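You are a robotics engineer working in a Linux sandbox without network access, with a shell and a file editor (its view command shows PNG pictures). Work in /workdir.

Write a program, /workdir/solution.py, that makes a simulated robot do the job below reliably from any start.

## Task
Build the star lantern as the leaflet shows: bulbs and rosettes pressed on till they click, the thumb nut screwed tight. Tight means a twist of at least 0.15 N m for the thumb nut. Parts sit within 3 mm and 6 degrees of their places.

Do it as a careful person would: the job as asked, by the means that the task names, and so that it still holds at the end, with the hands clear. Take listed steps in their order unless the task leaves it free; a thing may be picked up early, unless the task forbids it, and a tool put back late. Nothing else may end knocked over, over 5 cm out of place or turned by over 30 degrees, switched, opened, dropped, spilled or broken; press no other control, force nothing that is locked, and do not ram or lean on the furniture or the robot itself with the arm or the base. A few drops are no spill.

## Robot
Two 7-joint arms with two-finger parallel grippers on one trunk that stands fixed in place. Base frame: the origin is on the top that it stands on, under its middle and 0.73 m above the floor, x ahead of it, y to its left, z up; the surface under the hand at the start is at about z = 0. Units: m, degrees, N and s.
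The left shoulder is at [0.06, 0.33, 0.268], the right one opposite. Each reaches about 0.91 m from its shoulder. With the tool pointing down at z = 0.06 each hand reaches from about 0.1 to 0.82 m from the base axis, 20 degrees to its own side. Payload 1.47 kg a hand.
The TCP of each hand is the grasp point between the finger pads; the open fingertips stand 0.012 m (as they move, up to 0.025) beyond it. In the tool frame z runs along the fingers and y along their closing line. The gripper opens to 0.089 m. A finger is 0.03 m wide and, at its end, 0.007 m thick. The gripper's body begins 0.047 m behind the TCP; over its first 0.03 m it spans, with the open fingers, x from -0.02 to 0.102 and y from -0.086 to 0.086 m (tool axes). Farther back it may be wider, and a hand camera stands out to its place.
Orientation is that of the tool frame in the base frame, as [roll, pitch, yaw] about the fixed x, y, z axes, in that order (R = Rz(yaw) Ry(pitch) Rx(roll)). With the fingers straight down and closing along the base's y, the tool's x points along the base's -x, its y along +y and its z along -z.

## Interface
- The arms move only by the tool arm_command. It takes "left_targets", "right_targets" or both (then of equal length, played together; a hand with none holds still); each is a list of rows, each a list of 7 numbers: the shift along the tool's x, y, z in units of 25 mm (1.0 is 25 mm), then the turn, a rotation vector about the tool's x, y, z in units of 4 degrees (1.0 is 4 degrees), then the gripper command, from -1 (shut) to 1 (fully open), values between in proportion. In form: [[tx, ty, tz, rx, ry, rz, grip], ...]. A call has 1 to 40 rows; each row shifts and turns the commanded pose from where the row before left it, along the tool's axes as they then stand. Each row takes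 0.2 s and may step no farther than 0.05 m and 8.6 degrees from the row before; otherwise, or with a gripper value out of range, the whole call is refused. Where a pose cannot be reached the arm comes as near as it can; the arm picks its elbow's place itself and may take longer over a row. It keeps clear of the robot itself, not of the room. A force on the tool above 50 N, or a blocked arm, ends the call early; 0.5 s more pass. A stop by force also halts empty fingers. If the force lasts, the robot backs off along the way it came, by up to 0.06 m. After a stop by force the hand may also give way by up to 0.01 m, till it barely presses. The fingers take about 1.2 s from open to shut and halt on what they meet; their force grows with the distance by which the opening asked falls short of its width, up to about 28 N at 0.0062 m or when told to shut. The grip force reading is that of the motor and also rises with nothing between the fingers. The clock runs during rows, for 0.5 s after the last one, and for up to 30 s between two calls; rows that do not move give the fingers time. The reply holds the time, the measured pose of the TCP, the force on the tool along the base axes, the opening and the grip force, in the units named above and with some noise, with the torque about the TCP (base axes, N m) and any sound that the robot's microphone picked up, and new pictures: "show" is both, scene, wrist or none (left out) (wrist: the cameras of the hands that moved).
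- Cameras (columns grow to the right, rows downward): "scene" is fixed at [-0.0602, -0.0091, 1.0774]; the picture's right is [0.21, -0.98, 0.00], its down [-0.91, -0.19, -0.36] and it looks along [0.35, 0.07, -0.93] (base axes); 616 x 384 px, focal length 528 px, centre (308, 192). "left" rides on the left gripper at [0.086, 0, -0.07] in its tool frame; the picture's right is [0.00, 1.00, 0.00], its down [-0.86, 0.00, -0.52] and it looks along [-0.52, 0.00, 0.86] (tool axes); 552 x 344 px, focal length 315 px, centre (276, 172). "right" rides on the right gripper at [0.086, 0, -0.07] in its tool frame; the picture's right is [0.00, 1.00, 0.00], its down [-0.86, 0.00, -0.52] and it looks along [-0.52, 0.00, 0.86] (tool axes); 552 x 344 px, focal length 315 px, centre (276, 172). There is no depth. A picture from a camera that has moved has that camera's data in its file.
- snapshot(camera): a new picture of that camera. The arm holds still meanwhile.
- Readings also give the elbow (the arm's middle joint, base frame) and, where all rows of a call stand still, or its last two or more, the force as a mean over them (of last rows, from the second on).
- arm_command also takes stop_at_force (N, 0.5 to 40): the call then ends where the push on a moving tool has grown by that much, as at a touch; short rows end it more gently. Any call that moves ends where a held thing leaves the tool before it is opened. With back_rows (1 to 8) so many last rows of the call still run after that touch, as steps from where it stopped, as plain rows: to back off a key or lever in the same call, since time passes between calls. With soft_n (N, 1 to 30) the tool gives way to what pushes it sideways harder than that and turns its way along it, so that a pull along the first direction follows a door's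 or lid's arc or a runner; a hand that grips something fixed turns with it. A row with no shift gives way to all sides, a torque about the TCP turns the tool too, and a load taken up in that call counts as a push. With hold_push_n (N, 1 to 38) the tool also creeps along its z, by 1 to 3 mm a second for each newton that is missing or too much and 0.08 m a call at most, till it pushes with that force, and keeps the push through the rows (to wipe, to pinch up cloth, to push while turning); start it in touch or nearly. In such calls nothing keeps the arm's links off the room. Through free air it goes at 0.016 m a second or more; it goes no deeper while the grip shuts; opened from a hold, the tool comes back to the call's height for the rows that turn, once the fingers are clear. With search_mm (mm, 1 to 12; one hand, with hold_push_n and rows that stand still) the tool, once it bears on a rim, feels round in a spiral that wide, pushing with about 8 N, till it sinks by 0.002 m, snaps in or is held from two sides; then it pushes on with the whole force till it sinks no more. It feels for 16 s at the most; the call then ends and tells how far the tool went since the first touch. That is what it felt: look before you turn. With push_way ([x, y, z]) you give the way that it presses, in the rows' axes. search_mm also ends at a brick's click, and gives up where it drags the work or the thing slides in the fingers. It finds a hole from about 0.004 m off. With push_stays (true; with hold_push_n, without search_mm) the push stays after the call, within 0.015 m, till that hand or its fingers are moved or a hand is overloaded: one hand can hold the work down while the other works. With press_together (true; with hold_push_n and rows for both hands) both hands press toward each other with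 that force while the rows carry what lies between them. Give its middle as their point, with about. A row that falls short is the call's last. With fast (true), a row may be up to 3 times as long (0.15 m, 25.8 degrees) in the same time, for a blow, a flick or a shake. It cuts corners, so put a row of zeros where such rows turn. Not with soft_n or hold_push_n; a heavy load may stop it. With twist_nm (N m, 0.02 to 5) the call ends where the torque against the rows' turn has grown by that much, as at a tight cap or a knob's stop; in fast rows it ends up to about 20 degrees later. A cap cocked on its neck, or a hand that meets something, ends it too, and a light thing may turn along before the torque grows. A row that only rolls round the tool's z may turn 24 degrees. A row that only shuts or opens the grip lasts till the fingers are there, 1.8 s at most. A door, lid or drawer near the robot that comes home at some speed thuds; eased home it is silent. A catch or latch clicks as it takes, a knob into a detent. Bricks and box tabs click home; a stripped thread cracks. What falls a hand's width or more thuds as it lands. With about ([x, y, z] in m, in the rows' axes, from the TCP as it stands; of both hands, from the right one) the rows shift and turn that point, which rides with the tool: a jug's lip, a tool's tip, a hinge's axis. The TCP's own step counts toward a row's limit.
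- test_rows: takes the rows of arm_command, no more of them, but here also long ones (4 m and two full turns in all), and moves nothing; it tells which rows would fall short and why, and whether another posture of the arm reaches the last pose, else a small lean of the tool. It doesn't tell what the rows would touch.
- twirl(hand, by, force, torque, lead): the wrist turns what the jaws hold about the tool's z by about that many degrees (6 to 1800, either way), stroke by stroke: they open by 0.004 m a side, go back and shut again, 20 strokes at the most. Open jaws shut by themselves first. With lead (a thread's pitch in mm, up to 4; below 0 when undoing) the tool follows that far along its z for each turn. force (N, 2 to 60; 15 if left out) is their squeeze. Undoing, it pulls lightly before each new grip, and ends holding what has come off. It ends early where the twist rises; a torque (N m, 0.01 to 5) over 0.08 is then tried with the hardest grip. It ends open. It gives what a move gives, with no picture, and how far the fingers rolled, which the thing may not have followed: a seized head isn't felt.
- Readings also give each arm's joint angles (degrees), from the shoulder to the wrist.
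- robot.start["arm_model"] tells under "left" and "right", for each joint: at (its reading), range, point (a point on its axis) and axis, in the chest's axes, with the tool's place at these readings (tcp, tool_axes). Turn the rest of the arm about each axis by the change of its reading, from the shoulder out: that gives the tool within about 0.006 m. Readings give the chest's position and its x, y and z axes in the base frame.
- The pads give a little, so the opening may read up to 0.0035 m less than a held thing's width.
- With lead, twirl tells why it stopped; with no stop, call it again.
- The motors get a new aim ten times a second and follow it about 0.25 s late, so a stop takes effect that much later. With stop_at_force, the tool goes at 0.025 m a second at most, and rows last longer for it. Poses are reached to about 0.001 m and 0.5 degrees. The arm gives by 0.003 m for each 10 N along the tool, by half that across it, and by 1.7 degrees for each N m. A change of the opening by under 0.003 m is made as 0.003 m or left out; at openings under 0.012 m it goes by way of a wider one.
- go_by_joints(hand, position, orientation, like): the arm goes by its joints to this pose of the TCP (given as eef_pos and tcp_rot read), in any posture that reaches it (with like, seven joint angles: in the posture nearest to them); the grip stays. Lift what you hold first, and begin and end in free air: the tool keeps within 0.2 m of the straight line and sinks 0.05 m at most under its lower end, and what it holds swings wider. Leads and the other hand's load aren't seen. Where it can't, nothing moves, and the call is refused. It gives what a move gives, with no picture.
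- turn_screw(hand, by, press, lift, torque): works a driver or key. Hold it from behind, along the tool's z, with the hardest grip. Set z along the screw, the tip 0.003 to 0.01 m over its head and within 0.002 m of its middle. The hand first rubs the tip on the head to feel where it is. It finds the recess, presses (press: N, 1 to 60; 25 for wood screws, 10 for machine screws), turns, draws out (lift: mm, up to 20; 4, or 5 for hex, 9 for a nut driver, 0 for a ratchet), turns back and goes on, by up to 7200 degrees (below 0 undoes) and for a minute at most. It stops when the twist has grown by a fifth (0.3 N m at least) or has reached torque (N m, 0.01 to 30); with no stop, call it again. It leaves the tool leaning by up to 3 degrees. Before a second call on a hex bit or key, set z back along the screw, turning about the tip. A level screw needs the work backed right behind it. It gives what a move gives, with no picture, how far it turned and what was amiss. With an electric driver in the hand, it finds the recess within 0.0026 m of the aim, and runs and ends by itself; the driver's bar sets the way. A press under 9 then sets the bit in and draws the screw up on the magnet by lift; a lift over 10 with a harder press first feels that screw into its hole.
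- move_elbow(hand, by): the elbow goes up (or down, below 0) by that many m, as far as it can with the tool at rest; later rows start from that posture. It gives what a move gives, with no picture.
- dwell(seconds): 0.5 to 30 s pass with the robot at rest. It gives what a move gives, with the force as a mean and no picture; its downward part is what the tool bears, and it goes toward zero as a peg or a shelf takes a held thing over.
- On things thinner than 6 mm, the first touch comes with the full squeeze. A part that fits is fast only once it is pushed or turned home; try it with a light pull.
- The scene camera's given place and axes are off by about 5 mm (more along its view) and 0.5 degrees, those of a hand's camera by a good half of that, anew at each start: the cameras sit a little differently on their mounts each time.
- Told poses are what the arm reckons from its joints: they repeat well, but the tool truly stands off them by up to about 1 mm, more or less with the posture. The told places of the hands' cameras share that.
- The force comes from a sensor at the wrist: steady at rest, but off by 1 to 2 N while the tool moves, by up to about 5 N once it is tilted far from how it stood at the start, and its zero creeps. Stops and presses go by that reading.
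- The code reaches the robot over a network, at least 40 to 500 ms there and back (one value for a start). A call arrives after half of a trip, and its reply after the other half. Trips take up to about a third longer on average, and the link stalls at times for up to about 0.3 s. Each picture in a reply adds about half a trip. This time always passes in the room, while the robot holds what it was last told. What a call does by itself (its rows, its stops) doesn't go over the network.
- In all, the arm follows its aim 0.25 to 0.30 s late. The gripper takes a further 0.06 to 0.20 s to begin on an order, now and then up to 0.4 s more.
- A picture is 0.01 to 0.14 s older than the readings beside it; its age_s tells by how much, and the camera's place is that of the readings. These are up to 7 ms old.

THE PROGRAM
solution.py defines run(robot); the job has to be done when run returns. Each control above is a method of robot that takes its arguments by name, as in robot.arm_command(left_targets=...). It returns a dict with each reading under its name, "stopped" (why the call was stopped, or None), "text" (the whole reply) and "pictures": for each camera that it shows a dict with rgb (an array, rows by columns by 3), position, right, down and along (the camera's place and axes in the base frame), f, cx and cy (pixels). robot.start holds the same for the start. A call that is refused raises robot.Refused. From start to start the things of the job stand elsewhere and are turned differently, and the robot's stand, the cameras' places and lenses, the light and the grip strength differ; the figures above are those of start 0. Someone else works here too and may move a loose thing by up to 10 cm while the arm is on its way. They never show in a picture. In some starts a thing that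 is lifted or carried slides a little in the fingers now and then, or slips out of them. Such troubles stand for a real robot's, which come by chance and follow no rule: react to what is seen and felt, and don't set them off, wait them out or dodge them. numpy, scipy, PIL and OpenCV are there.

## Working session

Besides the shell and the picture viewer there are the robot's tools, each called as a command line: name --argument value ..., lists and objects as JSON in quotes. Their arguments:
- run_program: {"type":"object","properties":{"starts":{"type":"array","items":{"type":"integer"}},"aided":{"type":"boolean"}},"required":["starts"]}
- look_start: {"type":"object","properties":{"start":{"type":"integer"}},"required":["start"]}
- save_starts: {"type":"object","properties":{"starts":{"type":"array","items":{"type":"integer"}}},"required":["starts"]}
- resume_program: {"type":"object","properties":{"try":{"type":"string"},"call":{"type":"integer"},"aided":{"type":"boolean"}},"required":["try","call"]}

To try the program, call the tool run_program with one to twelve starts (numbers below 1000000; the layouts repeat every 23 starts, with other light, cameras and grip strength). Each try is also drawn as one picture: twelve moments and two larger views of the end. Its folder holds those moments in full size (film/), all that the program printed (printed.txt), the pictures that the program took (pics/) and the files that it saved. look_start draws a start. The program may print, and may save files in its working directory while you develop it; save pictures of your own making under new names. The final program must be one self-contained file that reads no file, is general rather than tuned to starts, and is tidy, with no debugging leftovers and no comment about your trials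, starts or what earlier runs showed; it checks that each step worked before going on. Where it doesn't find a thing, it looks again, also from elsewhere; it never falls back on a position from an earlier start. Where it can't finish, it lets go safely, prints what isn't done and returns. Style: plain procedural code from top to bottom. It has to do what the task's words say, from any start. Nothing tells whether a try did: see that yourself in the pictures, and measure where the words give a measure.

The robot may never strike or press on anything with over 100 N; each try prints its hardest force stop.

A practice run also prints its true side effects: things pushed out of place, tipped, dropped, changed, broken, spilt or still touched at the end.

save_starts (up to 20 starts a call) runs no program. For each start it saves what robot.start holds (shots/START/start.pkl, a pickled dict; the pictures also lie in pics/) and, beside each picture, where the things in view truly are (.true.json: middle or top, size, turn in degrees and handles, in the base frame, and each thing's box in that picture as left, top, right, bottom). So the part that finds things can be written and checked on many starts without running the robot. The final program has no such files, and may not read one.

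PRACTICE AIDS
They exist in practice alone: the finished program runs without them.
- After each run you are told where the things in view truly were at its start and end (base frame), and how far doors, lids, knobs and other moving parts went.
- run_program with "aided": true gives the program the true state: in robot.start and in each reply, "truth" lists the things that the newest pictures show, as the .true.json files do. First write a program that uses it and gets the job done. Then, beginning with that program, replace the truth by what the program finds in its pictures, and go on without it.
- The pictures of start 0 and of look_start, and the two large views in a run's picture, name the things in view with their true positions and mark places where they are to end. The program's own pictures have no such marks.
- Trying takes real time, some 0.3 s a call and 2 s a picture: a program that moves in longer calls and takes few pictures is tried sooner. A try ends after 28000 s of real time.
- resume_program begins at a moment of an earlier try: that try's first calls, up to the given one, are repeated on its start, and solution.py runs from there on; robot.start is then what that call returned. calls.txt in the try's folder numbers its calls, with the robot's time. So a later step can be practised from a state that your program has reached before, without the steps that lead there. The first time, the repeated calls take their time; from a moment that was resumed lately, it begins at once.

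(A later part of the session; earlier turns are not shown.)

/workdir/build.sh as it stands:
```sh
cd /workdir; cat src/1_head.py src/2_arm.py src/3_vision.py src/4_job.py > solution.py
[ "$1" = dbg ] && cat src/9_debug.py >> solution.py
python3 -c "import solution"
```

```bash
cd /workdir && sed -n 1,360p src/4_job.py
```

```text
# ---------------------------------------------------------------- keeping track of the table

def look(hand):
    return make_view(hand, send(hand, np.zeros((1, 6)), show='wrist'))


def viewpoint(hand, place, heading, tilt, cost=0):
    """A plan that puts the hand's camera at this place."""
    R = pointing(heading, tilt)
    return dict(hand=hand, opening=0.014, cost=cost, poses=[(np.array(place) - R @ CAMERA_AT, R)])


def look_at(spot, hands=SIDE, distance=0.3, heading=None, tilt=15):
    """A picture of a spot, from near the wished side if one is given. None if no hand gets there."""
    plans = []
    for hand in hands:
        for side in range(0, 360, 15):
            for lean in (tilt, tilt - 15, tilt + 15):
                sight = pointing(side, lean) @ [-0.36, 0, 0.93]
                cost = abs(lean - tilt) / 30 + (0 if heading is None else abs(wrap(side - heading)) / 40)
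                plans.append(viewpoint(hand, spot - distance * sight, side, lean, cost))
    plan = begin(plans)
    return plan and look(plan['hand'])


def forget(part):
    SCENE['loose'] = [other for other in SCENE['loose'] if other is not part]


def notice(view):
    """Updates the list of loose parts: each sighting raises a part's credit, each empty place lowers it."""
    found, others = find_parts(view)
    found = [part for part in found if apart(part['pose'], SCENE['frame']) < 0.6]
    table = open_table(view)
    for part in SCENE['loose']:
        twins = [new for new in found if new['kind'] == part['kind'] and apart(new['pose'], part['pose']) < 0.02]
        if twins:
            twin = min(twins, key=lambda new: apart(new['pose'], part['pose']))
            found = [new for new in found if new is not twin]
            part.update(pose=twin['pose'], credit=min(part['credit'] + twin['score'], 2), seen=view)
        elif sample(table, project(view, placed(part['pose'], 1.3 * shape(part['kind'])))).min() > 0.99:
            part['credit'] -= 0.4
    SCENE['loose'] = [part for part in SCENE['loose'] if part['credit'] > 0]
    SCENE['loose'] += [dict(kind=new['kind'], pose=new['pose'], credit=new['score'], seen=view, failed=[])
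                       for new in found if new['sure']]
    known = [part['pose'] for part in SCENE['loose']]
    others += [old for old in SCENE['others'] if sample(table, project(view, np.array([[*old[:2], 0.01]])))[0] < 0.99]
    SCENE['others'] = [thing for thing in others if apart(thing, SCENE['frame']) > FRAME_RADIUS + 0.02
                       and all(apart(thing, pose) > 0.035 for pose in known)]


def look_again(part, hands):
    """Takes a wider look round a loose part's place, and forgets the part if it is not there."""
    view = look_at(part['pose'][:3], hands, 0.36, tilt=25)
    if view:
        notice(view)
        if part['seen'] is not view:
            forget(part)


def loose(kind):
    return [part for part in SCENE['loose'] if part['kind'] == kind]


def free_seats(kind):
    return [number for number in range(KINDS[kind]['count']) if (kind, number) not in SCENE['filled']]


def survey_views(shift=0):
    """Pictures from high above that together cover the table; `shift` varies their places."""
    views = []
    for hand, side in SIDE.items():
        for x, y, heading, tilt in ((0.36, 0.44, 25, 20), (0.52, 0.29, 0, 31), (0.42, 0.04, -20, 31), (0.22, 0.07, -30, 22)):
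            place = np.array([x - 0.04 * shift, side * (y + 0.07 * shift), 0.5])
            if begin([viewpoint(hand, place, side * (heading + 50 * shift) + turn, tilt, abs(turn) / 20) for turn in (0, 20, -20)]):
                views.append(look(hand))
    return views


def calibrate(hand):
    """Finds how the hand's camera really sits, from pictures of the frame taken from all round."""
    frame = SCENE['frame']
    outward = bearing(frame[:3] - ARM[hand]['points'][0])
    views = [look_at(frame[:3], [hand], distance, outward + turn, tilt) for turn, tilt, distance in
             ((135, 20, 0.3), (70, 0, 0.23), (0, 22, 0.29), (-70, 0, 0.29), (-135, 5, 0.23))]
    views = [view for view in views if view]
    if len(views) < 3:
        raise RuntimeError('the %s hand cannot see the frame from enough sides' % hand)
    pose, share = fit(views, 'frame', frame, np.array([0.01, 0.01, 0.002, 3, 0, 0]), camera_doubt=np.repeat([0.003, 0.4], 3))
    if share < 0.8:
        raise RuntimeError('the %s camera cannot be calibrated' % hand)
    SCENE['frame'] = pose


def get_bearings():
    """Finds the frame, the leaflet and the loose parts."""
    for hand in SIDE:
        rise(hand, 0.38)
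    views = []
    for shift in (0, 1, -1):
        views += survey_views(shift)
        SCENE['frame'] = find_frame(views)
        SCENE['leaflet'] = None if SCENE['frame'] is None else find_leaflet(views)
        if SCENE['leaflet'] is not None:
            break
    else:
        raise RuntimeError('the frame and its leaflet are not to be seen')
    for hand in reversed(SIDE):
        calibrate(hand)
    leaflet = find_leaflet(views)
    SCENE['leaflet'] = SCENE['leaflet'] if leaflet is None else leaflet
    for view in views:
        notice(view)
    SCENE['area'] += [SCENE['leaflet'][:2]] + [part['pose'][:2] for part in SCENE['loose'] if part['credit'] > 0.85]


def track_frame(view):
    """Refreshes the frame's pose from a close picture. False if it is not where it was."""
    turn = 2 if view['place'][2] > 0.18 else 0.03  # from lower down, too little of it is seen to judge its turn
    pose, share = fit([view], 'frame', SCENE['frame'], np.array([0.004, 0.004, 0.0002, turn, 0, 0]))
    if share > 0.5:
        SCENE['frame'] = pose
    return share > 0.5


def refind_frame(hands):
    """Finds the frame again after it has been moved."""
    old = SCENE['frame']
    for heading in (None, 0, 120, -120):
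        view = look_at(old[:3], hands, 0.42, heading, 25)
        pose = view and find_frame([view])
        if pose is not None:
            pose[3] = old[3] + wrap(5 * (pose[3] - old[3])) / 5
            SCENE['frame'] = pose
            notice(view)
            return
    raise RuntimeError('the frame is not to be found')


# ---------------------------------------------------------------- choosing how to hold and where to put

def has_direction(kind, pose):
    return kind == 'star point' or lying(pose)


def approach(p, R):
    """The poses that lead to a grip: along the fingers to near it, then more steeply down."""
    near = p + 0.027 * np.r_[-R[:2, 2], 1]
    far = near - R[:, 2] * max(TRAVEL_HEIGHT - near[2], 0.02) / max(-R[2, 2], 0.4)
    return [(far, R), (near, R), (p, R)]


def grasp_plan(hand, kind, pose, heading, tilt, cost=0):
    """A plan to grip a resting part. Where the part has a direction, `heading` counts from that."""
    spec, own = KINDS[kind], has_direction(kind, pose)
    width = spec['width'] if not own or heading % 180 == 0 else BULB_LENGTH if kind == 'bulb' else FIN_LENGTH
    cost += own * (heading % 90 > 0) * (1 + abs(wrap(4 * heading)) / 30)
    side, tip = heading + own * pose[3], tip_length(width)
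    if lying(pose) and heading == tilt == 0:  # the socket juts out beside the pads, so that the bulb can be stood on it
        R = pointing(side, -4)
        p = pose[:3] - R @ [-0.018, 0, tip - 0.0034]
    else:  # the more the fingers lean, the nearer to their lower corner they hold the part
        R, lower = pointing(side, tilt), -np.sign(tilt) * FINGER_WIDTH / 2
        under = placed(pose, BULB_LENGTH / 2 * UP) - 0.005 * UP if lying(pose) else pose[:3] + spec['hold'] * UP
        corner = under + lower * np.interp(abs(tilt), [0, 20, 35, 62], [1, 0.3, 0.05, -0.1]) * toward(side)
        p = corner - R @ [lower, 0, tip]
    return dict(hand=hand, width=width, opening=width + TAKING_PLAY, cost=cost, heading=heading, tilt=tilt, pose=pose, poses=approach(p, R))


def seat_plans(hand, kind, numbers, heading, at):
    """Plans that take a part, held at `at` in the tool's axes, to these seats."""
    plans = []
    for number in numbers:
        seat = seat_pose(kind, number)
        for side in [heading] if kind == 'star point' else range(0, 360, 9):
            R = pointing(seat[3] + side)
            p = seat[:3] - R @ at
            cost = 2 * SCENE['missed'].count((kind, number, side // 90))
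            plans.append(dict(hand=hand, opening=KINDS[kind]['width'] + LEAVING_PLAY, cost=cost, number=number, side=side,
                              heading=heading, poses=[(np.r_[p[:2], TRAVEL_HEIGHT], R), (p, R)]))
    return plans


def direct_holds(kind, pose):
    """The hands and headings with which an upright grip gets the part on with the job."""
    if lying(pose):
        return [(hand, 0) for hand in SIDE]
    at = (KINDS[kind]['hold'] + tip_length(KINDS[kind]['width'])) * UP
    headings = (0, 180) if kind == 'star point' else (0,)
    plans = ranked([plan for hand in SIDE for heading in headings for plan in seat_plans(hand, kind, free_seats(kind), heading, at)])
    turns = (0,) if kind == 'star point' else range(0, 360, 15)
    return sorted({(plan['hand'], plan['heading'] + turn) for plan in plans for turn in turns})


def free_spots(kind):
    """Bare places of the table among the kit's things, well spread, the roomiest first."""
    x, y = np.mgrid[0.12:0.6:0.015, -0.4:0.41:0.015]
    spots = np.stack([x.ravel(), y.ravel(), 0 * x.ravel()], 1)
    standing = np.vstack([posts(), [*SCENE['frame'][:2], FRAME_RADIUS, 0], [*placed(SCENE['frame'], [0.121, 0, 0])[:2], 0.012, 0]])
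    room = (np.linalg.norm(spots[:, None, :2] - standing[:, :2], axis=2) - standing[:, 2]).min(1)
    room = np.minimum(room, (SCENE['leaflet'][:3] - spots) @ toward(SCENE['leaflet'][3]))
    area = hull(SCENE['area'])
    size, chosen = np.linalg.norm(shape(kind)[:, :2], axis=1).max(), []
    for i in np.argsort(-room):
        inside = cv2.pointPolygonTest(area, tuple(spots[i, :2]), True) > 0.01
        if inside and room[i] > max(0.03, size + 0.005) and all(apart(spots[i], spot) > 0.04 for spot in chosen):
            chosen.append(spots[i])
    return chosen[:16]


def resting_tilts(kind, at, axes, width):
    """The tool's tilts for setting down a part that is held so, their costs, and the TCP's heights as it touches; best first.

    Upright is best, and on its side next. The fingers' corners must not touch first.
    """
    tilts = np.r_[-35:61:5, 62, 68]
    ups = toward(tilts)[:, [1, 2, 0]] * [1, 1, -1]
    points = (np.vstack(pieces(kind)) @ axes.T + at) @ ups.T
    corners = np.array([(x * FINGER_WIDTH / 2, 0, tip_length(width)) for x in (1, -1)]) @ ups.T
    lean = np.degrees(np.arccos(np.clip(ups @ axes[:, 2], -1, 1)))
    rights_itself = 29 if kind == 'bulb' else 35
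    costs = np.minimum(lean, rights_itself + np.abs(lean - 90) + 360 * (points.mean(0) - points.min(0))) / 12
    costs += np.abs(tilts) / 300 + 10 * (corners.min(0) < points.min(0) + 0.0005)
    order = np.argsort(costs)
    return tilts[order], costs[order], -points.min(0)[order]


def pinches(kind):
    """The ways in which the jaws can close on a part, as (middle, closing line, width, cost) in the part's axes."""
    spec = KINDS[kind]
    if kind == 'star point':
        fin, (x, y) = (spec['top'] - 0.004) * UP, spec['corners'][1]
        ways = [(fin, toward(90), spec['width'], 0), (fin, toward(0), FIN_LENGTH, 0), ([x, 0, 0.005], toward(90), 2 * y, 0)]
        ways += [([x, side * (y - 0.004), spec['body'] / 2], UP, spec['body'], 0) for side in (1, -1)]
    else:
        heights = [(max(0.007, spec['body'] / 2), 0), (0.003, 2), (spec['body'] - 0.002, 2)]
        ways = [(height * UP, toward(angle), spec['width'], cost) for angle in range(0, 180, 15) for height, cost in heights]
        ways += [(BULB_LENGTH / 2 * UP, UP, BULB_LENGTH, 0)] * (kind == 'bulb')
    return [(middle, sign * line, width, cost) for middle, line, width, cost in ways for sign in (1, -1)]


def stray_plans(kind, pose, tried):
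    """Plans to grip a part in any pose, on the table or on the frame. Tool axes that were `tried` cost more."""
    axes, plans = turned(*pose[3:]), []
    solids = [ConvexHull(piece).equations for piece in pieces(kind) if np.ptp(piece[:, 2]) > 0]
    on_pad = np.array([(x, 0, -depth) for x in np.linspace(-0.012, 0.012, 9) for depth in (0.001, 0.003, 0.006)])
    looseness = 0.004 / np.minimum(-on_pad[:, 2], FINGER_WIDTH / 2 - np.abs(on_pad[:, 0])) + 10 * np.abs(on_pad[:, 0])
    for middle, line, width, cost in pinches(kind):
        across, opening = axes @ line, width + TAKING_PLAY
        ahead = toward(bearing(across) + 90)
        cost += 3 * abs(across[2]) + 2 * sum(abs(old[:, 1] @ across) > 0.9 for old in tried)
        fingers = np.array([(x, side * y, tip_length(width) - z) for x in np.linspace(-0.5, 0.5, 7) * FINGER_WIDTH for side in (1, -1)
                            for y in np.linspace(width / 2 + 0.002, opening / 2 + 0.007, 3) for z in (0, 0.005, 0.015)])
        for tilt in (0, 20, -20, 35, -35, 45, 60, 68) if abs(across[2]) < 0.75 else ():
            R = np.column_stack([ahead, across, np.cross(ahead, across)]) @ turned(0, tilt)
            tcps = placed(pose, middle) - (on_pad + tip_length(width) * UP) @ R.T
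            points = tcps[:, None] + fingers @ R.T
            rooms = [((points - pose[:3]) @ axes @ solid[:, :3].T + solid[:, 3]).max(2).min(1) for solid in solids]
            rooms += [(points[..., 2] - ground(points)).min(1), room_to_bases(tcps, R[None])]
            choices = [(resting_tilts(kind, (pose[:3] - tcps[i]) @ R, R.T @ axes, width)[1][0] * (1 if kind == 'bulb' else 3)
                        + looseness[i] + base_cost(rooms[-1][i]), i) for i in np.flatnonzero(np.min(rooms, 0) > -0.0002)]
            if choices:
                ease, i = min(choices)
                plans += [dict(hand=hand, width=width, opening=opening, cost=cost + ease + abs(tilt) / 60, pose=pose,
                               poses=approach(tcps[i], R)) for hand in SIDE]
    return plans


# ---------------------------------------------------------------- taking parts up and setting them down

def pick(part):
    """Looks at a loose part closely, grips it and lifts it. Returns the hand that holds it, or None."""
    kind, planned = part['kind'], part['pose']
    direct = direct_holds(kind, planned)
    plan = begin([grasp_plan(hand, kind, planned, heading, tilt, abs(tilt) / 20 + 2 * part['failed'].count((hand, heading // 45, tilt))
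                             + (0 if tilt == 0 and (hand, heading) in direct else 2.5))
                  for hand in SIDE for heading in range(0, 360, 15) for tilt in (0, 20, -20, 35, -35, 50, 62)
                  if tilt or kind != 'star point' or heading % 90 == 0], part)
    if plan is None:
        part['failed'] += [None, None]
        look_again(part, SIDE)
        return None
    hand, heading, tilt = plan['hand'], plan['heading'], plan['tilt']
    part['failed'].append((hand, heading // 45, tilt))
    views, doubt = [look(hand)], np.array([0.005, 0.005, 0.0002, 15, 0, 0])
    notice(views[0])
    pose, share = fit(views, kind, part['pose'], doubt, reach=5)
    if part['seen'] is not views[0] and share < 0.7:
        look_again(part, [hand])
        return None
    part['pose'] = pose
    plan = grasp_plan(hand, kind, pose, heading, tilt)
    if lying(pose) != lying(planned) or not ranked([plan], part):
        return None
    way_back = plan['poses'][1::-1]
    if glide(hand, *plan['poses'][1]):
        views.append(look(hand))
        pose, share = fit(views, kind, pose, doubt, reach=5)
        if share > 0.35 and grip(hand, kind, grasp_plan(hand, kind, pose, heading, tilt)):
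            forget(part)
    for p, R in way_back:
        glide(hand, p, R, step=0.015)
    return hand if holding(hand) else None


def grip(hand, kind, plan):
    """Goes down the last stretch and shuts the jaws. True if they hold the part."""
    p, R = plan['poses'][-1]
    glide(hand, p, R, step=0.004, stop_at_force=4)
    if np.linalg.norm(tool_pose(hand)[0] - p) > 0.004:
        return False
    if LINK['reply']['stopped']:
        glide(hand, tool_pose(hand)[0] + (tip_length(plan['width']) - tip_length(plan['opening']) + 0.0005) * UP)
    width = set_opening(hand, 0)
    if not KINDS[kind]['width'] - 0.003 < width < plan['width'] + 0.003:
        set_opening(hand, plan['opening'])
        return False
    (p, R), pose = tool_pose(hand), plan['pose']
    at = (pose[:3] - p) @ R
    at[1] = (pose[:3] - plan['poses'][-1][0]) @ plan['poses'][-1][1][:, 1]  # the jaws have centred it
    ARM[hand]['load'] = dict(plan, kind=kind, width=width, at=at, axes=R.T @ turned(*pose[3:]))
    return True


def let_go(hand, play=LEAVING_PLAY):
    set_opening(hand, ARM[hand]['load']['width'] + play)
    ARM[hand]['load'] = None


def holding(hand):
    """Whether the part is still between the jaws. If it has gone, they open, and the place is noted."""
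    load = ARM[hand]['load']
    if load and LINK['reply'][hand + '_width'] < KINDS[load['kind']]['width'] - 0.004:
        SCENE['lost'] = tool_pose(hand)[0] * [1, 1, 0]
        let_go(hand)
    return ARM[hand]['load'] is not None


def set_down(hand):
    """Sets the held part on the table, as upright as the grip allows, where a better grip can take it on."""
    load = ARM[hand]['load']
    kind = load['kind']
    tilts, costs, heights = resting_tilts(kind, load['at'], load['axes'], load['width'])
    axes = pointing(0, tilts[0]) @ load['axes']
    upright = axes[2, 2] > 0.85
    rest = np.array([0, 0, 0, bearing(axes[:, 1]) - 90, 0, 0] if upright else [0, 0, KINDS[kind]['width'] / 2, bearing(axes[:, 2]), 90, 0])
    own, direct = has_direction(kind, rest), direct_holds(kind, rest)
    for _ in range(3):
        places = [(*spot, side, 0, 0) for spot in free_spots(kind) for side in range(0, 360, 30)]
        onward = ranked([dict(grasp_plan(taker, kind, rest + place, heading, 0), place=place)
                         for place in places for taker, heading in direct if own or heading == place[3]])
        ease = {plan['place'][:3 + own]: plan['cost'] + 0.3 * (plan['hand'] != hand) for plan in reversed(onward)}
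        plans = []
        for place in places:
            for i in np.flatnonzero(costs[:2] < costs[0] + 1):
                R = pointing(place[3], tilts[i])
                p = np.r_[(place[:3] - R @ load['at'])[:2], heights[i]]
                plans.append(dict(hand=hand, opening=load['width'] + TAKING_PLAY, place=place, cost=ease.get(place[:3 + own], 8) + costs[i],
                                  poses=[(np.r_[p[:2], max(TRAVEL_HEIGHT, p[2] + 0.085)], R), (p, R)]))
```

```bash
cd /workdir && sed -n 361,700p src/4_job.py; cat src/9_debug.py
```

```text
        plan = begin(plans)
        if plan and holding(hand):
            p, R = plan['poses'][-1]
            if glide(hand, p + 0.012 * UP, R, step=0.02):
                glide(hand, p - 0.004 * UP, R, step=0.001, stop_at_force=2)
                let_go(hand, LEAVING_PLAY if upright else TAKING_PLAY)
                if upright or kind == 'bulb':
                    SCENE['loose'].append(dict(kind=kind, pose=rest + plan['place'], credit=3, seen=None, failed=[]))
                else:
                    SCENE['lost'] = np.array(plan['place'][:3])
            elif holding(hand):
                SCENE['others'].append((*plan['place'][:2], 0.03))
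            glide(hand, *plan['poses'][0], step=0.015)
        if not holding(hand):
            return
    raise RuntimeError('there is no room to set down a %s' % kind)


# ---------------------------------------------------------------- mounting parts

def turn_frame():
    """Turns the frame to its firm heading, holding it by the stud and leaning it a little on its rim."""
    for _ in range(3):
        frame, table = SCENE['frame'], SCENE['leaflet'][3]
        turn, height = wrap(5 * (table + FIRM_HEADING - frame[3])) / 5, STUD_TOP / 2 + tip_length(STUD_WIDTH)
        stages = ((TRAVEL_HEIGHT, -turn / 2), (height, -turn / 2), (height + 0.002, -turn / 2), (height + 0.002, turn / 2))
        plan = abs(turn) > 2.5 and begin([
            dict(hand=hand, opening=0.025, cost=0,
                 poses=[(np.r_[frame[:2], z], turned(table + yaw, 0, -1.5) @ pointing(heading)) for z, yaw in stages])
            for hand in SIDE for heading in (0, 180)])
        if not plan:
            return
        hand = plan['hand']
        if track_frame(look(hand)) and glide(hand, *plan['poses'][1], step=0.015):
            if abs(set_opening(hand, 0) - STUD_WIDTH) < 0.003:
                for p, R in plan['poses'][2:]:
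                    glide(hand, p, R)
                SCENE['frame'][3] += turn
            set_opening(hand, plan['opening'])
        rise(hand)
        refind_frame([hand])


def hover(hand, kind, numbers, heading, at, gaps):
    """Lines the tool up over one of these seats by sight, coming down in stages. Returns the seat's number, or None, and the side.

    `at` is where the seat is to end in the tool's axes, and `gaps` are the heights over that at which the stages end.
    """
    laden = holding(hand)
    for _ in range(4):
        plan = begin(seat_plans(hand, kind, numbers, heading, at), (kind, numbers[0]))
        if holding(hand) != laden or plan is None:
            return None, 0
        for gap in gaps:
            if not track_frame(look(hand)):
                break
            seat = seat_pose(kind, plan['number'])
            R = pointing(seat[3] + plan['side'])
            if not glide(hand, seat[:3] + gap * UP - R @ at, R, step=0.012) or holding(hand) != laden:
                SCENE['missed'].append((kind, plan['number'], plan['side'] // 90))
                return None, 0
        else:
            return plan['number'], plan['side']
        rise(hand)
        refind_frame([hand])
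    return None, 0


def short_of_seat(hand, number):
    return load_pose(hand)[2] - seat_pose(ARM[hand]['load']['kind'], number)[2]


def feel_into_seat(hand, number):
    """Lowers the held part to just over the bottom of its seat, urging it in if it catches. True if it gets there."""
    kind = ARM[hand]['load']['kind']
    engaged, urge = KINDS[kind]['engaged'], 14 if KINDS[kind]['clicks'] else 9
    goal = tool_pose(hand)[0][2] - short_of_seat(hand, number) + engaged - 0.001
    glide(hand, np.r_[ARM[hand]['aim'][0][:2], goal], step=0.002, stop_at_force=8)
    if holding(hand) and (felt(hand)[2] > 2 or short_of_seat(hand, number) > engaged):
        for _ in range(3):
            if tool_pose(hand)[0][2] > goal - 0.0005 and felt(hand)[2] < urge - 3:
                push(hand, urge)
        if short_of_seat(hand, number) > engaged and any(miss[0] == kind for miss in SCENE['missed']):
            send(hand, np.zeros((10, 6)), hold_push_n=9, search_mm=3)
            ease_off(hand)
        glide(hand, tool_pose(hand)[0] + 0.001 * UP)
    return holding(hand) and -0.002 < short_of_seat(hand, number) <= engaged


def press(hand, most, clicks):
    """Bears down ever harder, up to `most` newtons, until the count of clicks has risen."""
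    lowest = tool_pose(hand)[0][2] - 0.007
    for _ in range(8):
        if LINK['clicks'] == clicks and felt(hand)[2] < most - 3 and tool_pose(hand)[0][2] > lowest:
            push(hand, min(felt(hand)[2] + 10, most), 0.005)


def press_home(hand, kind, number):
    """Presses on a mounted part with the shut fingertips. True if it clicks.

    Fingertips that rest lightly on a round top can flick the work away, so they come and go in one stroke.
    """
    clicks, gap = LINK['clicks'], 0.014
    if hover(hand, kind, [number], 0, (shape(kind)[:, 2].max() + tip_length(0)) * UP, [gap])[0] is not None:
        set_opening(hand, 0)
        top, way = ARM[hand]['aim'][0] - gap * UP, give(hand)
        glide(hand, top + 25 * way)
        glide(hand, top - 12 * way, step=0.008)
        if felt(hand)[2] > 5:
            press(hand, 44, clicks)
        glide(hand, top + 25 * way, step=0.016)
    rise(hand)
    return LINK['clicks'] > clicks


def bear_down(hand, force):
    for _ in range(4):
        if abs(felt(hand)[2] - force) > 1.5:
            push(hand, force)


def tighten(hand):
    """Screws the held nut down stroke by stroke, bearing on it so that the frame stays put. Returns the twist reached."""
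    width, unloaded = ARM[hand]['load']['width'], LINK['reply'][hand + '_moment'][2]
    for _ in range(16):
        twist = 0
        bear_down(hand, 5)
        if roll(hand, max(120 - wrist_angle(hand), 1), 12, THREAD_PITCH, twist_nm=0.09)['stopped']:
            bear_down(hand, 9)
            for _ in range(16):
                if twist < TWIST_AIMED_AT:
                    twist = max(twist, roll(hand, 2.5, 2)[hand + '_moment'][2] - unloaded)
        height = tool_pose(hand)[0][2]
        ease_off(hand)
        if twist > TWIST_ACCEPTED:
            break
        set_opening(hand, width + TAKING_PLAY)
        roll(hand, -160 - wrist_angle(hand), 23)
        glide(hand, np.r_[ARM[hand]['aim'][0][:2], height], pointing(bearing(ARM[hand]['aim'][1][:, 0])))
        if abs(set_opening(hand, 0) - width) > 0.003:
            break
    return twist


def put_on(hand):
    """Mounts the held part. If it does not find its seat it is set down, to be taken afresh."""
    load, clicks = ARM[hand]['load'], LINK['clicks']
    kind = load['kind']
    number, side = hover(hand, kind, free_seats(kind), load['heading'], load['at'], KINDS[kind]['entry'] + np.array([0.007, 0.003]))
    seated = number is not None and feel_into_seat(hand, number)
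    if seated and kind == 'rosette':
        press(hand, 20, clicks)
        ease_off(hand)
    if seated and LINK['clicks'] == clicks:
        seated = track_frame(look(hand)) and apart(load_pose(hand), seat_pose(kind, number)) < 0.004
    if seated and kind == 'thumb nut' and tighten(hand) <= TWIST_ACCEPTED:
        let_go(hand)
        raise RuntimeError('the thumb nut does not get tight')
    if seated:
        let_go(hand)
    rise(hand)
    if seated:
        SCENE['filled'].append((kind, number))
        if not (KINDS[kind]['clicks'] and LINK['clicks'] > clicks) and not secure(hand, kind, number):
            mark_missing(kind, number)
    elif holding(hand):
        SCENE['missed'].append((kind, number, side // 90))
        set_down(hand)


def secure(hand, kind, number):
    """Looks whether a part is on its seat, and presses it home if it has to click. True if all is well."""
    view = look(hand)
    if track_frame(view) and not shows(view, kind, seat_pose(kind, number)):
        return False
    return not KINDS[kind]['clicks'] or any(press_home(presser, kind, number) for presser in (hand, hand, OTHER[hand]))


def mark_missing(kind, number):
    SCENE['filled'].remove((kind, number))
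    SCENE['lost'] = seat_pose(kind, number)[:3]


def inspect(kind):
    """Looks whether all parts of this kind are on their seats."""
    doubtful = range(KINDS[kind]['count'])
    for heading in (None, 90, -90):
        view = look_at(SCENE['frame'][:3], SIDE, 0.26, heading, -5 if kind == 'bulb' else 22)
        if view and track_frame(view):
            doubtful = [number for number in doubtful if not shows(view, kind, seat_pose(kind, number))]
        else:
            refind_frame(SIDE)
        if not doubtful:
            break
    for number in doubtful:
        mark_missing(kind, number)


# ---------------------------------------------------------------- getting fallen parts back

def rescue(kind, spot):
    """Looks at a stray part from all round and brings it to a bare place. False if no such part is at the spot."""
    tried = []
    for attempt in range(4):
        views = [look_at(np.r_[spot[:2], 0.015], distance=0.24, heading=side + 40 * attempt, tilt=-5) for side in range(0, 360, 90)]
        views = [view for view in views if view]
        spot = locate_stray(views, kind, spot)
        pose, score = (None, 0) if spot is None else match_stray(views, kind, spot)
        if score < (0.5 if kind in ('bulb', 'star point') else 0.7):
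            return False
        SCENE['others'] = [thing for thing in SCENE['others'] if apart(thing, spot) > 0.025]
        if kind == 'thumb nut':
            pose = right_way_round(views, pose)
        for number in free_seats(kind):
            if np.linalg.norm((pose - seat_pose(kind, number))[:3]) < 0.0035 and turned(*pose[3:])[2, 2] > 0.95:
                SCENE['filled'].append((kind, number))
                secure(views[-1]['hand'], kind, number)
                return True
        plan = begin(stray_plans(kind, pose, tried))
        if plan is None:
            return False
        hand = plan['hand']
        tried.append(plan['poses'][0][1])
        if glide(hand, *plan['poses'][1], step=0.015):
            grip(hand, kind, plan)
        for p, R in plan['poses'][1::-1]:
            glide(hand, p, R, step=0.015)
        if holding(hand):
            rise(hand, TRAVEL_HEIGHT + 0.04)
            set_down(hand)
            return True
    return False


def search(kind):
    """Finds a missing part: first round the place where it was lost, then over the whole table from ever new places."""
    near, SCENE['lost'] = SCENE['lost'], None
    checked = []
    for shift in (None, 0, 1, -1, 2)[near is None:]:
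        if shift is None:
            views = [look_at(near, distance=0.38, heading=side, tilt=22) for side in (-60, 60)]
        else:
            views, known = survey_views(shift), len(loose(kind))
            for view in views:
                notice(view)
            if len(loose(kind)) > known or len(loose(kind)) >= len(free_seats(kind)):
                return
        spots = [on_plane(view, pixel, 0.015) for view in views if view for pixel in stray_patches(view, kind)]
        origin, reach = (near, 0.25) if shift is None else (SCENE['frame'], 0.6)
        for spot in sorted(spots, key=lambda spot: apart(spot, origin)):
            if apart(spot, origin) < reach and all(apart(spot, old) > 0.03 for old in checked):
                checked.append(spot)
                if rescue(kind, spot):
                    return
    if not loose(kind):
        raise RuntimeError('a %s is not to be found or not to be reached' % kind)


# ---------------------------------------------------------------- the job

def take_next_step(kind):
    """Brings one part of this kind a step nearer to its seat."""
    if kind == 'bulb':
        turn_frame()
    if SCENE['lost'] is not None or not loose(kind):
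        search(kind)
        return
    part = min(loose(kind), key=lambda part: (len(part['failed']), lying(part['pose']), -part['credit']))
    if len(part['failed']) >= 4:
        forget(part)
        SCENE['lost'] = part['pose'][:3]
        return
    hand = pick(part)
    if hand and (lying(ARM[hand]['load']['pose']) or ARM[hand]['load']['tilt']):
        set_down(hand)
    elif hand:
        put_on(hand)


def build():
    get_bearings()
    for kind in KINDS:
        for _ in range(15 + 6 * KINDS[kind]['count']):
            take_next_step(kind)
            if not free_seats(kind):
                inspect(kind)
            if not free_seats(kind):
                break
        else:
            raise RuntimeError('a %s will not go on' % kind)


def withdraw(hand):
    """Puts down whatever the hand still holds and parks the arm."""
    try:
        rise(hand)
        if holding(hand):
            set_down(hand)
    except (RuntimeError, LINK['robot'].Refused):
        glide(hand, ARM[hand]['aim'][0] * [1, 1, 0], step=0.005, stop_at_force=3)
        set_opening(hand, LINK['reply'][hand + '_width'] + LEAVING_PLAY)
        rise(hand)
    travel(hand, parking_posture(hand, 55))


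def run(robot):
    start = robot.start
    LINK.update(robot=robot, reply=start, clicks=0)
    SCENE.update(frame=None, leaflet=None, loose=[], others=[], filled=[], missed=[], lost=None, area=[])
    for hand in SIDE:
        model, chest = start['arm_model'][hand], np.array(start['chest position'])
        ARM[hand] = {'at': np.array(model['at']), 'range': np.array(model['range']), 'points': model['point'] + chest,
                     'axes': np.array(model['axis']), 'tcp': model['tcp'] + chest, 'tool axes': np.array(model['tool_axes']).T,
                     'aim': tool_pose(hand), 'opening': FULL_OPENING, 'camera fix': np.zeros(6), 'load': None}
        SCENE['area'].append(ARM[hand]['points'][0, :2])
    try:
        build()
        print('The lantern is built.')
    except (RuntimeError, robot.Refused) as trouble:
        missing = ['%s (%d)' % (kind, len(free_seats(kind))) for kind in KINDS if free_seats(kind)]
        print('Not finished: %s. Not mounted: %s.' % (trouble, ', '.join(missing)))
    for hand in sorted(SIDE, key=lambda hand: tool_pose(hand)[0][2]):
        withdraw(hand)


# ======== development wrappers
import pickle as _pk, time as _tm, traceback as _tb, zlib as _zl
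np.set_printoptions(precision=1, suppress=True, linewidth=250)
_LIMIT = [2600]; _LOG = []; _N = [0, 0]; _FITS = []
def _log(*a):
    if not _LOG: _LOG.append(open('log.txt', 'w'))
    print('%4d %6.1f' % (_N[0], LINK['reply']['time']), *a, file=_LOG[0], flush=True)
def _mm(p): return np.array(p) * [1e3, 1e3, 1e3, 1, 1, 1][:len(p)]
def _wrap(name, before=None, after=None):
    if name not in globals(): return
    f = globals()[name]
    def g(*a, **k):
        if before: before(*a, **k)
        r = f(*a, **k)
        if after: after(r, *a, **k)
        return r
    globals()[name] = g
class _Spy:
    def __init__(s, r): s.r = r; s.start = r.start; s.Refused = r.Refused
    def __getattr__(s, name):
        def call(**k):
            try: r = getattr(s.r, name)(**k)
            except s.Refused as e:
                _log('    REFUSED', name, k.get('hand'), np.round(k.get('like', 0)), e); raise
            _N[0] += 1
            if r.get('time', 0) > _LIMIT[0]: raise KeyError('too long')
            h = k.get('hand') or ('left' if 'left_targets' in k else 'right')
            if 'time' not in r:
                if 'every row' not in r['text']: _log('    ', name, r['text'])
                return r
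            extra = [l for l in r['text'].split('\n') if not l.startswith(('time', 'left_', 'right_', 'chest', 'left joints', 'right joints'))]
            o = {a: b for a, b in k.items() if 'targets' not in a and a not in ('hand', 'position', 'orientation', 'like')}
            q = np.round(r[h + '_joint angles']).astype(int) if name == 'go_by_joints' else ''
            if name == 'go_by_joints' and np.abs(q - k['like']).max() > 8: q = (q, 'LIKE', np.round(k['like']))
            _log('    .', name[:5], h[0], _mm(r[h + '_eef_pos']), 'F', r[h + '_contact_force'], ('M', r[h + '_moment'][2]) if name == 'twirl' or 'twist_nm' in k else '', 'w', round(1000 * r[h + '_width'], 1), q, o or '', ' | '.join(extra).replace('the force on the tool changed by as much as was asked; the commanded pose now lies on the row\'s line, as far along as the tool got', 'touch'))
            return r
        return call
def _view(v, hand, reply):
    _N[1] += 1; v['id'] = _N[1]
    r = {k: x for k, x in reply.items() if k != 'text'}; r['_st'] = ARM[hand]['load'], list(SCENE['filled']), SCENE['frame']
    with open('views%d.pkl' % (_N[1] // 60), 'ab') as f: _pk.dump((v['id'], hand, _zl.compress(_pk.dumps(r), 1)), f)
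    _log('   view', v['id'], hand)
def _fit(r, views, kind, guess, doubt, *a, **k):
    _log('   fit', kind, [v['id'] for v in views], _mm(r[0]), 'moved', _mm(r[0] - guess), 'share %.2f' % r[1])
    _FITS.append(([v['id'] for v in views], kind, guess.copy(), doubt, r[0].copy(), r[1]))
def _parts(*a, **k): _log('  loose', ' '.join('%s%s(%.0f,%.0f,y%.0f)c%.1f' % (p['kind'][:3], '-' * int(lying(p['pose'])), *_mm(p['pose'])[[0, 1, 3]], p['credit']) for p in SCENE['loose']), 'others', np.round(np.array(SCENE['others']) * 1000).astype(int).tolist())
def _state():
    return dict(ARM=ARM, SCENE={**SCENE, 'loose': [{**p, 'seen': None} for p in SCENE['loose']]})
def _pick(part, *a, **k):
    _log('PICK', part['kind'], _mm(part['pose']))
    with open('states.pkl', 'ab') as f: _pk.dump((_N[0], _state()), f)
_wrap('make_view', after=_view); _wrap('fit', after=_fit)
_wrap('get_bearings', after=lambda r: (_parts(), _log('  frame', _mm(SCENE['frame']), 'leaflet', _mm(SCENE['leaflet']), [_mm(a['camera fix']) for a in ARM.values()])))
_wrap('pick', _pick, lambda r, *a, **k: _log('  picked', r, _mm(ARM[r]['load']['at']) if r and ARM[r]['load'] else 'FAILED') or (r or _parts()))
_wrap('ranked', after=lambda r, plans, *a, **k: _log('   ranked', len(plans), '->', len(r), [(p['hand'][0], round(float(p['cost']), 2), p.get('heading'), p.get('tilt')) for p in r[:1]]))
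for _n in ('stand_up', 'put_on', 'set_down', 'tighten', 'press_home', 'inspect', 'survey_views', 'refind_frame', 'touch_top'):
    _wrap(_n, lambda *a, _n=_n, **k: _log(_n.upper(), *[x for x in a if isinstance(x, (str, int))]), lambda r, *a, _n=_n, **k: _log('  end', _n, '' if _n == 'survey_views' else r))
_wrap('turn_frame', after=lambda r: _log('  heading %.1f' % (wrap(5 * (SCENE['frame'][3] - SCENE['leaflet'][3])) / 5)))
_wrap('short_of_seat', after=lambda r, h, n: _log('   short %.1f' % (1000 * r), _mm(load_pose(h) - seat_pose(ARM[h]['load']['kind'], n))[:2]))
_wrap('roll', after=lambda r, h, *a, **k: _log('      M', r[h + '_moment'], r[h + '_tcp_rot']))
_CNT = []
def _many(*a):
    _CNT.append(1)
    if len(_CNT) > 14: raise KeyError('too many refinds')
_wrap('refind_frame', _many)
def _shows(r, view, kind, pose):
    e = (draw(np.zeros_like(view['free']), *[project(view, placed(pose, piece)) for piece in pieces(kind)], kind == 'bulb') == 1) * view['free']
    _log('   shows', kind, view['id'], r, '%.2f' % (np.sum(e * view[KINDS[kind]['colour']]) / max(e.sum(), 1)), int(e.sum()))
_wrap('shows', after=_shows)
_wrap('match_stray', after=lambda r, vs, k, c: _log('  STRAY', k, [v['id'] for v in vs], _mm(c), _mm(r[0]), 'lean %.0f score %.2f' % (np.degrees(np.arccos(turned(*r[0][3:])[2, 2])), r[1])))
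_wrap('rescue', lambda k, s: _pick(dict(kind='RESCUE', pose=s)), lambda r, *a: _log('  end rescue', r))
_wrap('search', lambda k: _log('SEARCH', k, SCENE['lost']))
_wrap('secure', lambda h, k, n: _log('MOUNTED?', k, n))
_wrap('tighten', lambda *a: _pick(dict(kind='TIGHTEN', pose=np.zeros(6))))
_run = run
def run(robot):
    try: _run(_Spy(robot))
    except Exception: _log(_tb.format_exc()); print(_tb.format_exc().split('\n')[-2][:80])
    _pk.dump((_state(), _FITS), open('end.pkl', 'wb'))
    print('filled', len(SCENE['filled']), 'cpu %.0f' % _tm.process_time())
```

```bash
cd /workdir && bash build.sh dbg && cat t35.py && echo ------- && cat t69.py && echo ------- && cat t72.py && echo ------ && cat dev.py && cat sm.sh && ls runs | tail -15
```

```text
from dev import *
import dev
r='022_start6'; state(r); SCENE.update(missed=[],lost=None); SCENE['loose']=[p for p in SCENE['loose'] if p['kind']!='star point' or apart(p['pose'],(.314,-.134))>.05]; SCENE['others']=[]
for h in SIDE: ARM[h]['load']=None
def rest(kind,x,y,*e):
    p=np.r_[x,y,0,e]; p[2]=-placed(p,np.vstack(pieces(kind)))[:,2].min(); return p
cases=[('star point',rest('star point',.325,-.142,-144.6,16.2,136.9)),('star point',rest('star point',.3,-.2,30,20.8,90)),('star point',rest('star point',.3,-.2,30,-35.7,90)),('star point',rest('star point',.3,-.2,30,-89,0)),('star point',rest('star point',.3,-.2,30,0,0)),('star point',rest('star point',.3,-.2,30,-25,180)),
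('rosette',rest('rosette',.3,-.2,30,90,0)),('rosette',rest('rosette',.3,-.2,30,159,0)),('rosette',rest('rosette',.3,-.2,30,0,0)),('bulb',rest('bulb',.3,-.2,30,90,0)),('bulb',rest('bulb',*placed(SCENE['frame'],.088*toward(17))[:2],30,90,0)),('thumb nut',rest('thumb nut',.3,-.2,30,90,0)),('thumb nut',rest('thumb nut',.3,-.2,30,155,0)),('centre disc',rest('centre disc',.3,-.2,30,180,0)),('centre disc',rest('centre disc',.3,-.2,30,90,0))]
for k,p in cases:
    t=time.time(); pl=stray_plans(k,p,[]); rk=ranked(pl); print(k,mm(p)[2:],len(pl),len(rk),'%.1fs'%(time.time()-t),end=' ')
    if not rk: print(); continue
    b=rk[0]; P,R=b['poses'][-1]; ax=R.T@turned(*p[3:]); ti,co,he=resting_tilts(k,(p[:3]-P)@R,ax,b['width'])
    print('w %.0f cost %.1f toolz'%(1e3*b['width'],b['cost']),R[2],'-> tilt',ti[0],'%.1f lean %.0f'%(co[0],np.degrees(np.arccos(min(1,(pointing(0,ti[0])@ax)[2,2])))))
for k,p,h,t in (('bulb',cases[9][1],0,0),('bulb',cases[9][1],180,0),('bulb',cases[9][1],90,20),('bulb',cases[9][1],0,-35),('bulb',cases[9][1],60,0),('bulb',cases[9][1],180,62),('rosette',cases[8][1],0,62),('star point',cases[4][1],90,-35),('centre disc',cases[8][1],0,50)):
    b=grasp_plan('left',k,p,h,t); P,R=b['poses'][-1]; ax=R.T@turned(*p[3:]); ti,co,he=resting_tilts(k,(p[:3]-P)@R,ax,b['width']); print(k,h,t,ti[:3],co[:3],1e3*he[0],1e3*P[2])
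-------
from dev import *
state('027_start41',747); SCENE['loose']=[]; SCENE['others']=[]
def rest(kind,x,y,*e):
    p=np.r_[x,y,0,e]; P=placed(p,np.vstack(pieces(kind))); p[2]=-P[:,2].min(); p[:2]-=(P.max(0)+P.min(0))[:2]/2-p[:2]; return p
def picks(kind,pose):
    return ranked([grasp_plan(hand, kind, pose, heading, tilt, abs(tilt) / 20) for hand in SIDE for heading in range(0, 360, 90 if kind == 'star point' else 15) for tilt in (0, 20, -20, 35, -35, 50,-50, 62)])
def d(rk):
    if not rk: return '-'.ljust(30)
    b=rk[0]; p,R=b['poses'][-1]
    return ('%d %s h%s t%.0f c%.1f room%.0f'%(len(rk),b['hand'][0],b.get('heading',''),np.degrees(np.arcsin(R[2,0])),b['cost'],1000*min(room_to_bases(p[None],R[None])[0] for p,R in b['poses']))).ljust(30)
for kind,r,b,e in [('bulb',.094,46,(-71,90,0)),('bulb',.078,35,(-71,90,0)),('bulb',.093,0,(45,90,0)),('bulb',.093,0,(90,90,0)),('bulb',.093,-40,(0,90,0)),('bulb',.085,0,(0,90,0)),('bulb',.08,0,(180,90,0)),('bulb',.085,0,(60,90,0)),('bulb',.075,85,(0,90,0)),('bulb',.093,120,(0,90,0)),('rosette',.087,5,(0,0,0)),('rosette',.084,5,(0,159,0)),('rosette',.084,5,(180,159,0)),('rosette',.084,5,(90,159,0)),('thumb nut',.079,5,(0,90,0)),('thumb nut',.079,5,(90,90,0)),('thumb nut',.09,5,(0,0,0)),('centre disc',.091,0,(0,0,0)),('centre disc',.114,125,(0,0,0)),('centre disc',.09,84,(0,0,0)),('star point',.11,0,(45,0,0)),('star point',.1,0,(80,0,0))]:
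    pose=rest(kind,*(np.array([.06,-.33,0])+r*toward(b))[:2],*e)
    print(kind[:5],r,b,e,'|',d(picks(kind,pose)) if e[1]==0 or kind=='bulb' else '','|',d(ranked(stray_plans(kind,pose,[]))))
-------
exec(open('t69.py').read().split('def picks')[0])
SCENE['table']=SCENE['table']+[(.3,-.45)]; SCENE['filled']=[]
def picks(kind,pose,step=15):
    return ranked([grasp_plan(hand, kind, pose, heading, tilt, abs(tilt) / 20) for hand in SIDE for heading in range(0, 360, 90 if kind == 'star point' else step) for tilt in (0, 20, -20, 35, -35, 50, 62)])
slant=float(sys.argv[1])
def approach(p, R):
    near = p + 0.027 * np.r_[-R[:2, 2], 1]
    s=slant if R[2,0]<0 else 1
    far = near - R[:, 2]*[s,s,1] * max(TRAVEL_HEIGHT - near[2], 0.02) / max(-R[2, 2], 0.4)
    return [(far, R), (near, R), (p, R)]
rng=np.random.default_rng(0)
for kind,lo,hi in (('bulb',.09,.125),('star point',.115,.2),('centre disc',.091,.12)):
    bad=[];weak=[]
    for i in range(60):
        r,b,y=rng.uniform(lo,hi),rng.uniform(-25,125),rng.uniform(0,360)
        pose=rest(kind,*(np.array([.06,-.33,0])+r*toward(b))[:2],y,90*(kind=='bulb'),0)
        rk=picks(kind,pose)
        if not rk: bad.append('%.0f/%.0f/%.0f%s'%(r*1e3,b,wrap(y-b),'s' if ranked(stray_plans(kind,pose,[])) else ''))
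        else:
            rm=min(room_to_bases(p[None],R[None])[0] for p,R in rk[0]['poses'])
            if rm<.002 or (kind=='bulb' and 15<rk[0]['heading']%90<75): weak.append('%.0f/%.0f h%d t%d rm%.0f'%(r*1e3,b,rk[0]['heading'],rk[0]['tilt'],rm*1e3))
    print(slant,kind,len(bad),bad,'weak',len(weak),weak[:8])
------
import pickle,zlib,glob,sys,time,json
_src=''.join(open(f'src/{f}.py').read() for f in ('1_head','2_arm','3_vision','4_job'))
_src=_src.replace("    return (np.min(gaps, 0) - radii).min(1)","    LINK['gaps']=(np.array(gaps)-radii).min(2).T; LINK['which']=(np.min(gaps,0)-radii).argmin(1)+6\n    return (np.min(gaps, 0) - radii).min(1)")
exec(_src)
from mont import mont,crop
np.set_printoptions(precision=1,suppress=True,linewidth=220)
def loadall(f):
    out=[]
    with open(f,'rb') as h:
        while True:
            try: out.append(pickle.load(h))
            except EOFError: return out
def rundir(r): return sorted(glob.glob(f'runs/*{r}'))[-1]
def state(r,call=None):
    d=rundir(r)
    st=pickle.load(open(d+'/end.pkl','rb'))[0] if call is None else [s for n,s in loadall(d+'/states.pkl') if n>=call][0]
    ARM.update(st['ARM']); SCENE.update(st['SCENE'])
    LINK['reply']={**{h+'_joint angles':parking_posture(h,55) for h in SIDE},**{h+'_width':.02 for h in SIDE}}
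_C={}
def raw(r,i):
    f=f'{rundir(r)}/views{i//60}.pkl'
    if f not in _C:
        if len(_C)>4: _C.clear()
        _C[f]={n:(h,z) for n,h,z in loadall(f)}
    h,z=_C[f][i]; return h,pickle.loads(zlib.decompress(z))
def getview(r,i):
    h,x=raw(r,i); LINK['reply']=x
    if '_st' in x: ARM[h]['load'],SCENE['filled'],fr=x['_st']; SCENE['frame']=SCENE['frame'] if fr is None else fr
    else: ARM[h]['load']=None
    v=make_view(h,x); v['id']=i; return v
def fits(r): return pickle.load(open(rundir(r)+'/end.pkl','rb'))[1]
def pic(r,i):
    h,x=raw(r,i); im=x['pictures'][h]['rgb'][...,::-1].copy(); cv2.putText(im,str(i),(3,14),0,.5,(0,255,255),1); return im
def mm(p): return np.array(p)*[1e3,1e3,1e3,1,1,1][:len(p)]
def overlay(v,kind,pose,size=330,reach=3,pad=1.5,label=''):
    G=[(project(v,placed(pose,P)),*find_edges(v,c,project(v,placed(pose,P)),N,reach)) for c,P,N in outline(v,kind,pose)]
    U,E,f,vis=[np.concatenate(x) for x in zip(*G)]
    m=(U.max(0)+U.min(0))/2; w=int(min(np.ptp(U,axis=0).max()*pad,560)); o=np.clip((m-w/2).astype(int),-290,[552,344]); Z=size/w
    im=(255*np.clip(v['rgb'][...,::-1]/255.,0,1)**.7).astype('u1'); im[cv2.morphologyEx(v['free'],cv2.MORPH_GRADIENT,np.ones((2,2)))>0]=(0,128,255)
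    im=crop(im,*o,w,w,Z)
    for u in U: cv2.circle(im,tuple(np.round((u-o+.5)*Z-.5).astype(int).tolist()),1,(255,255,0),-1)
    for u in E[f]: cv2.circle(im,tuple(np.round((u-o+.5)*Z-.5).astype(int).tolist()),1,(255,0,255),-1)
    cv2.putText(im,label,(3,14),0,.5,(0,255,255),1)
    return im
def why(hand,p,R,opening,ignore=None,outward=55):
    q,ok=postures(hand,np.array([p]),np.array([R])); b=body_balls(hand,q,opening); room_to_things(b,ignore)
    print(hand,ok,np.round(q[0]),'robot',[round(1000*room_to_robot(hand,b,parking_posture(OTHER[hand],o))[0]) for o in (55,20,130)],'table,posts,leaf,wall,side,ring',np.round(1000*LINK['gaps'][0]),LINK['which'])
# short summary of a log
grep -E 'DROP|STRAY|PICK|picked|SET_DOWN|PUT_ON|REFIND|SURVEY|short|heard|end press|end tight|Error:|REFUSED|fall short|left the|stopped' runs/*$1/log.txt | grep -v -E ': touch$|TIGHTEN' | sed -E 's/( \| )?stops so far: [0-9]+, the hardest at [0-9]+ N//; s/head pan, tilt: [^]]*\]//; s/ +/ /g; s/^ ?([0-9]+) [0-9.]+ /\1 /; s/^([0-9]+) PICK (...)[a-z ]* \[ ?(-?[0-9]+)[.0-9]* (-?[0-9]+).*/| \1 \2(\3,\4)/; s/^[0-9]+ picked None.*/FAIL/; s/^[0-9]+ picked (.).*/\1/; s/^[0-9]+ STRAY.*(lean.*)/\1/; s/^[0-9]+ DROP.*/DROP/; s/^([0-9]+) REFUSED.*/refused/; s/^[0-9]+ SET_DOWN.*/dn/; s/^[0-9]+ PUT_ON.*/on/; s/^[0-9]+ short ([-0-9.]*).*/s\1/; s/.*search_mm.*heard: snap.*/srch+snap/; s/.*search_mm.*/srch/; s/.*would fall short.*/unreach/; s/^([0-9]+) .*left the tool.*/SLIP@\1/;  s/.*torque grew.*/seat/; s/^([0-9]+) .*(stopped.*)/\1 \2/; s/.*, ([-0-9]*)\.[0-9]\] .*heard: (.*)/\2\1/; s/^[0-9]+ end [a-z_]* //; s/^[0-9]+ REFIND.*/REFIND/; s/^[0-9]+ SURVEY_VIEWS/SURVEY/' | uniq | grep -v '^True$' | cut -c1-140 | tr '\n' ' ' | sed -E 's/on s[0-9.]* /on /g' | cut -c1-${2:-2200}; echo
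028_start42
029_start0
029_start1
029_start2
029_start3
030_start52
030_start53
030_start54
030_start56
030_start57
030_start58
030_start60
030_start61
030_start63
030_start65
```

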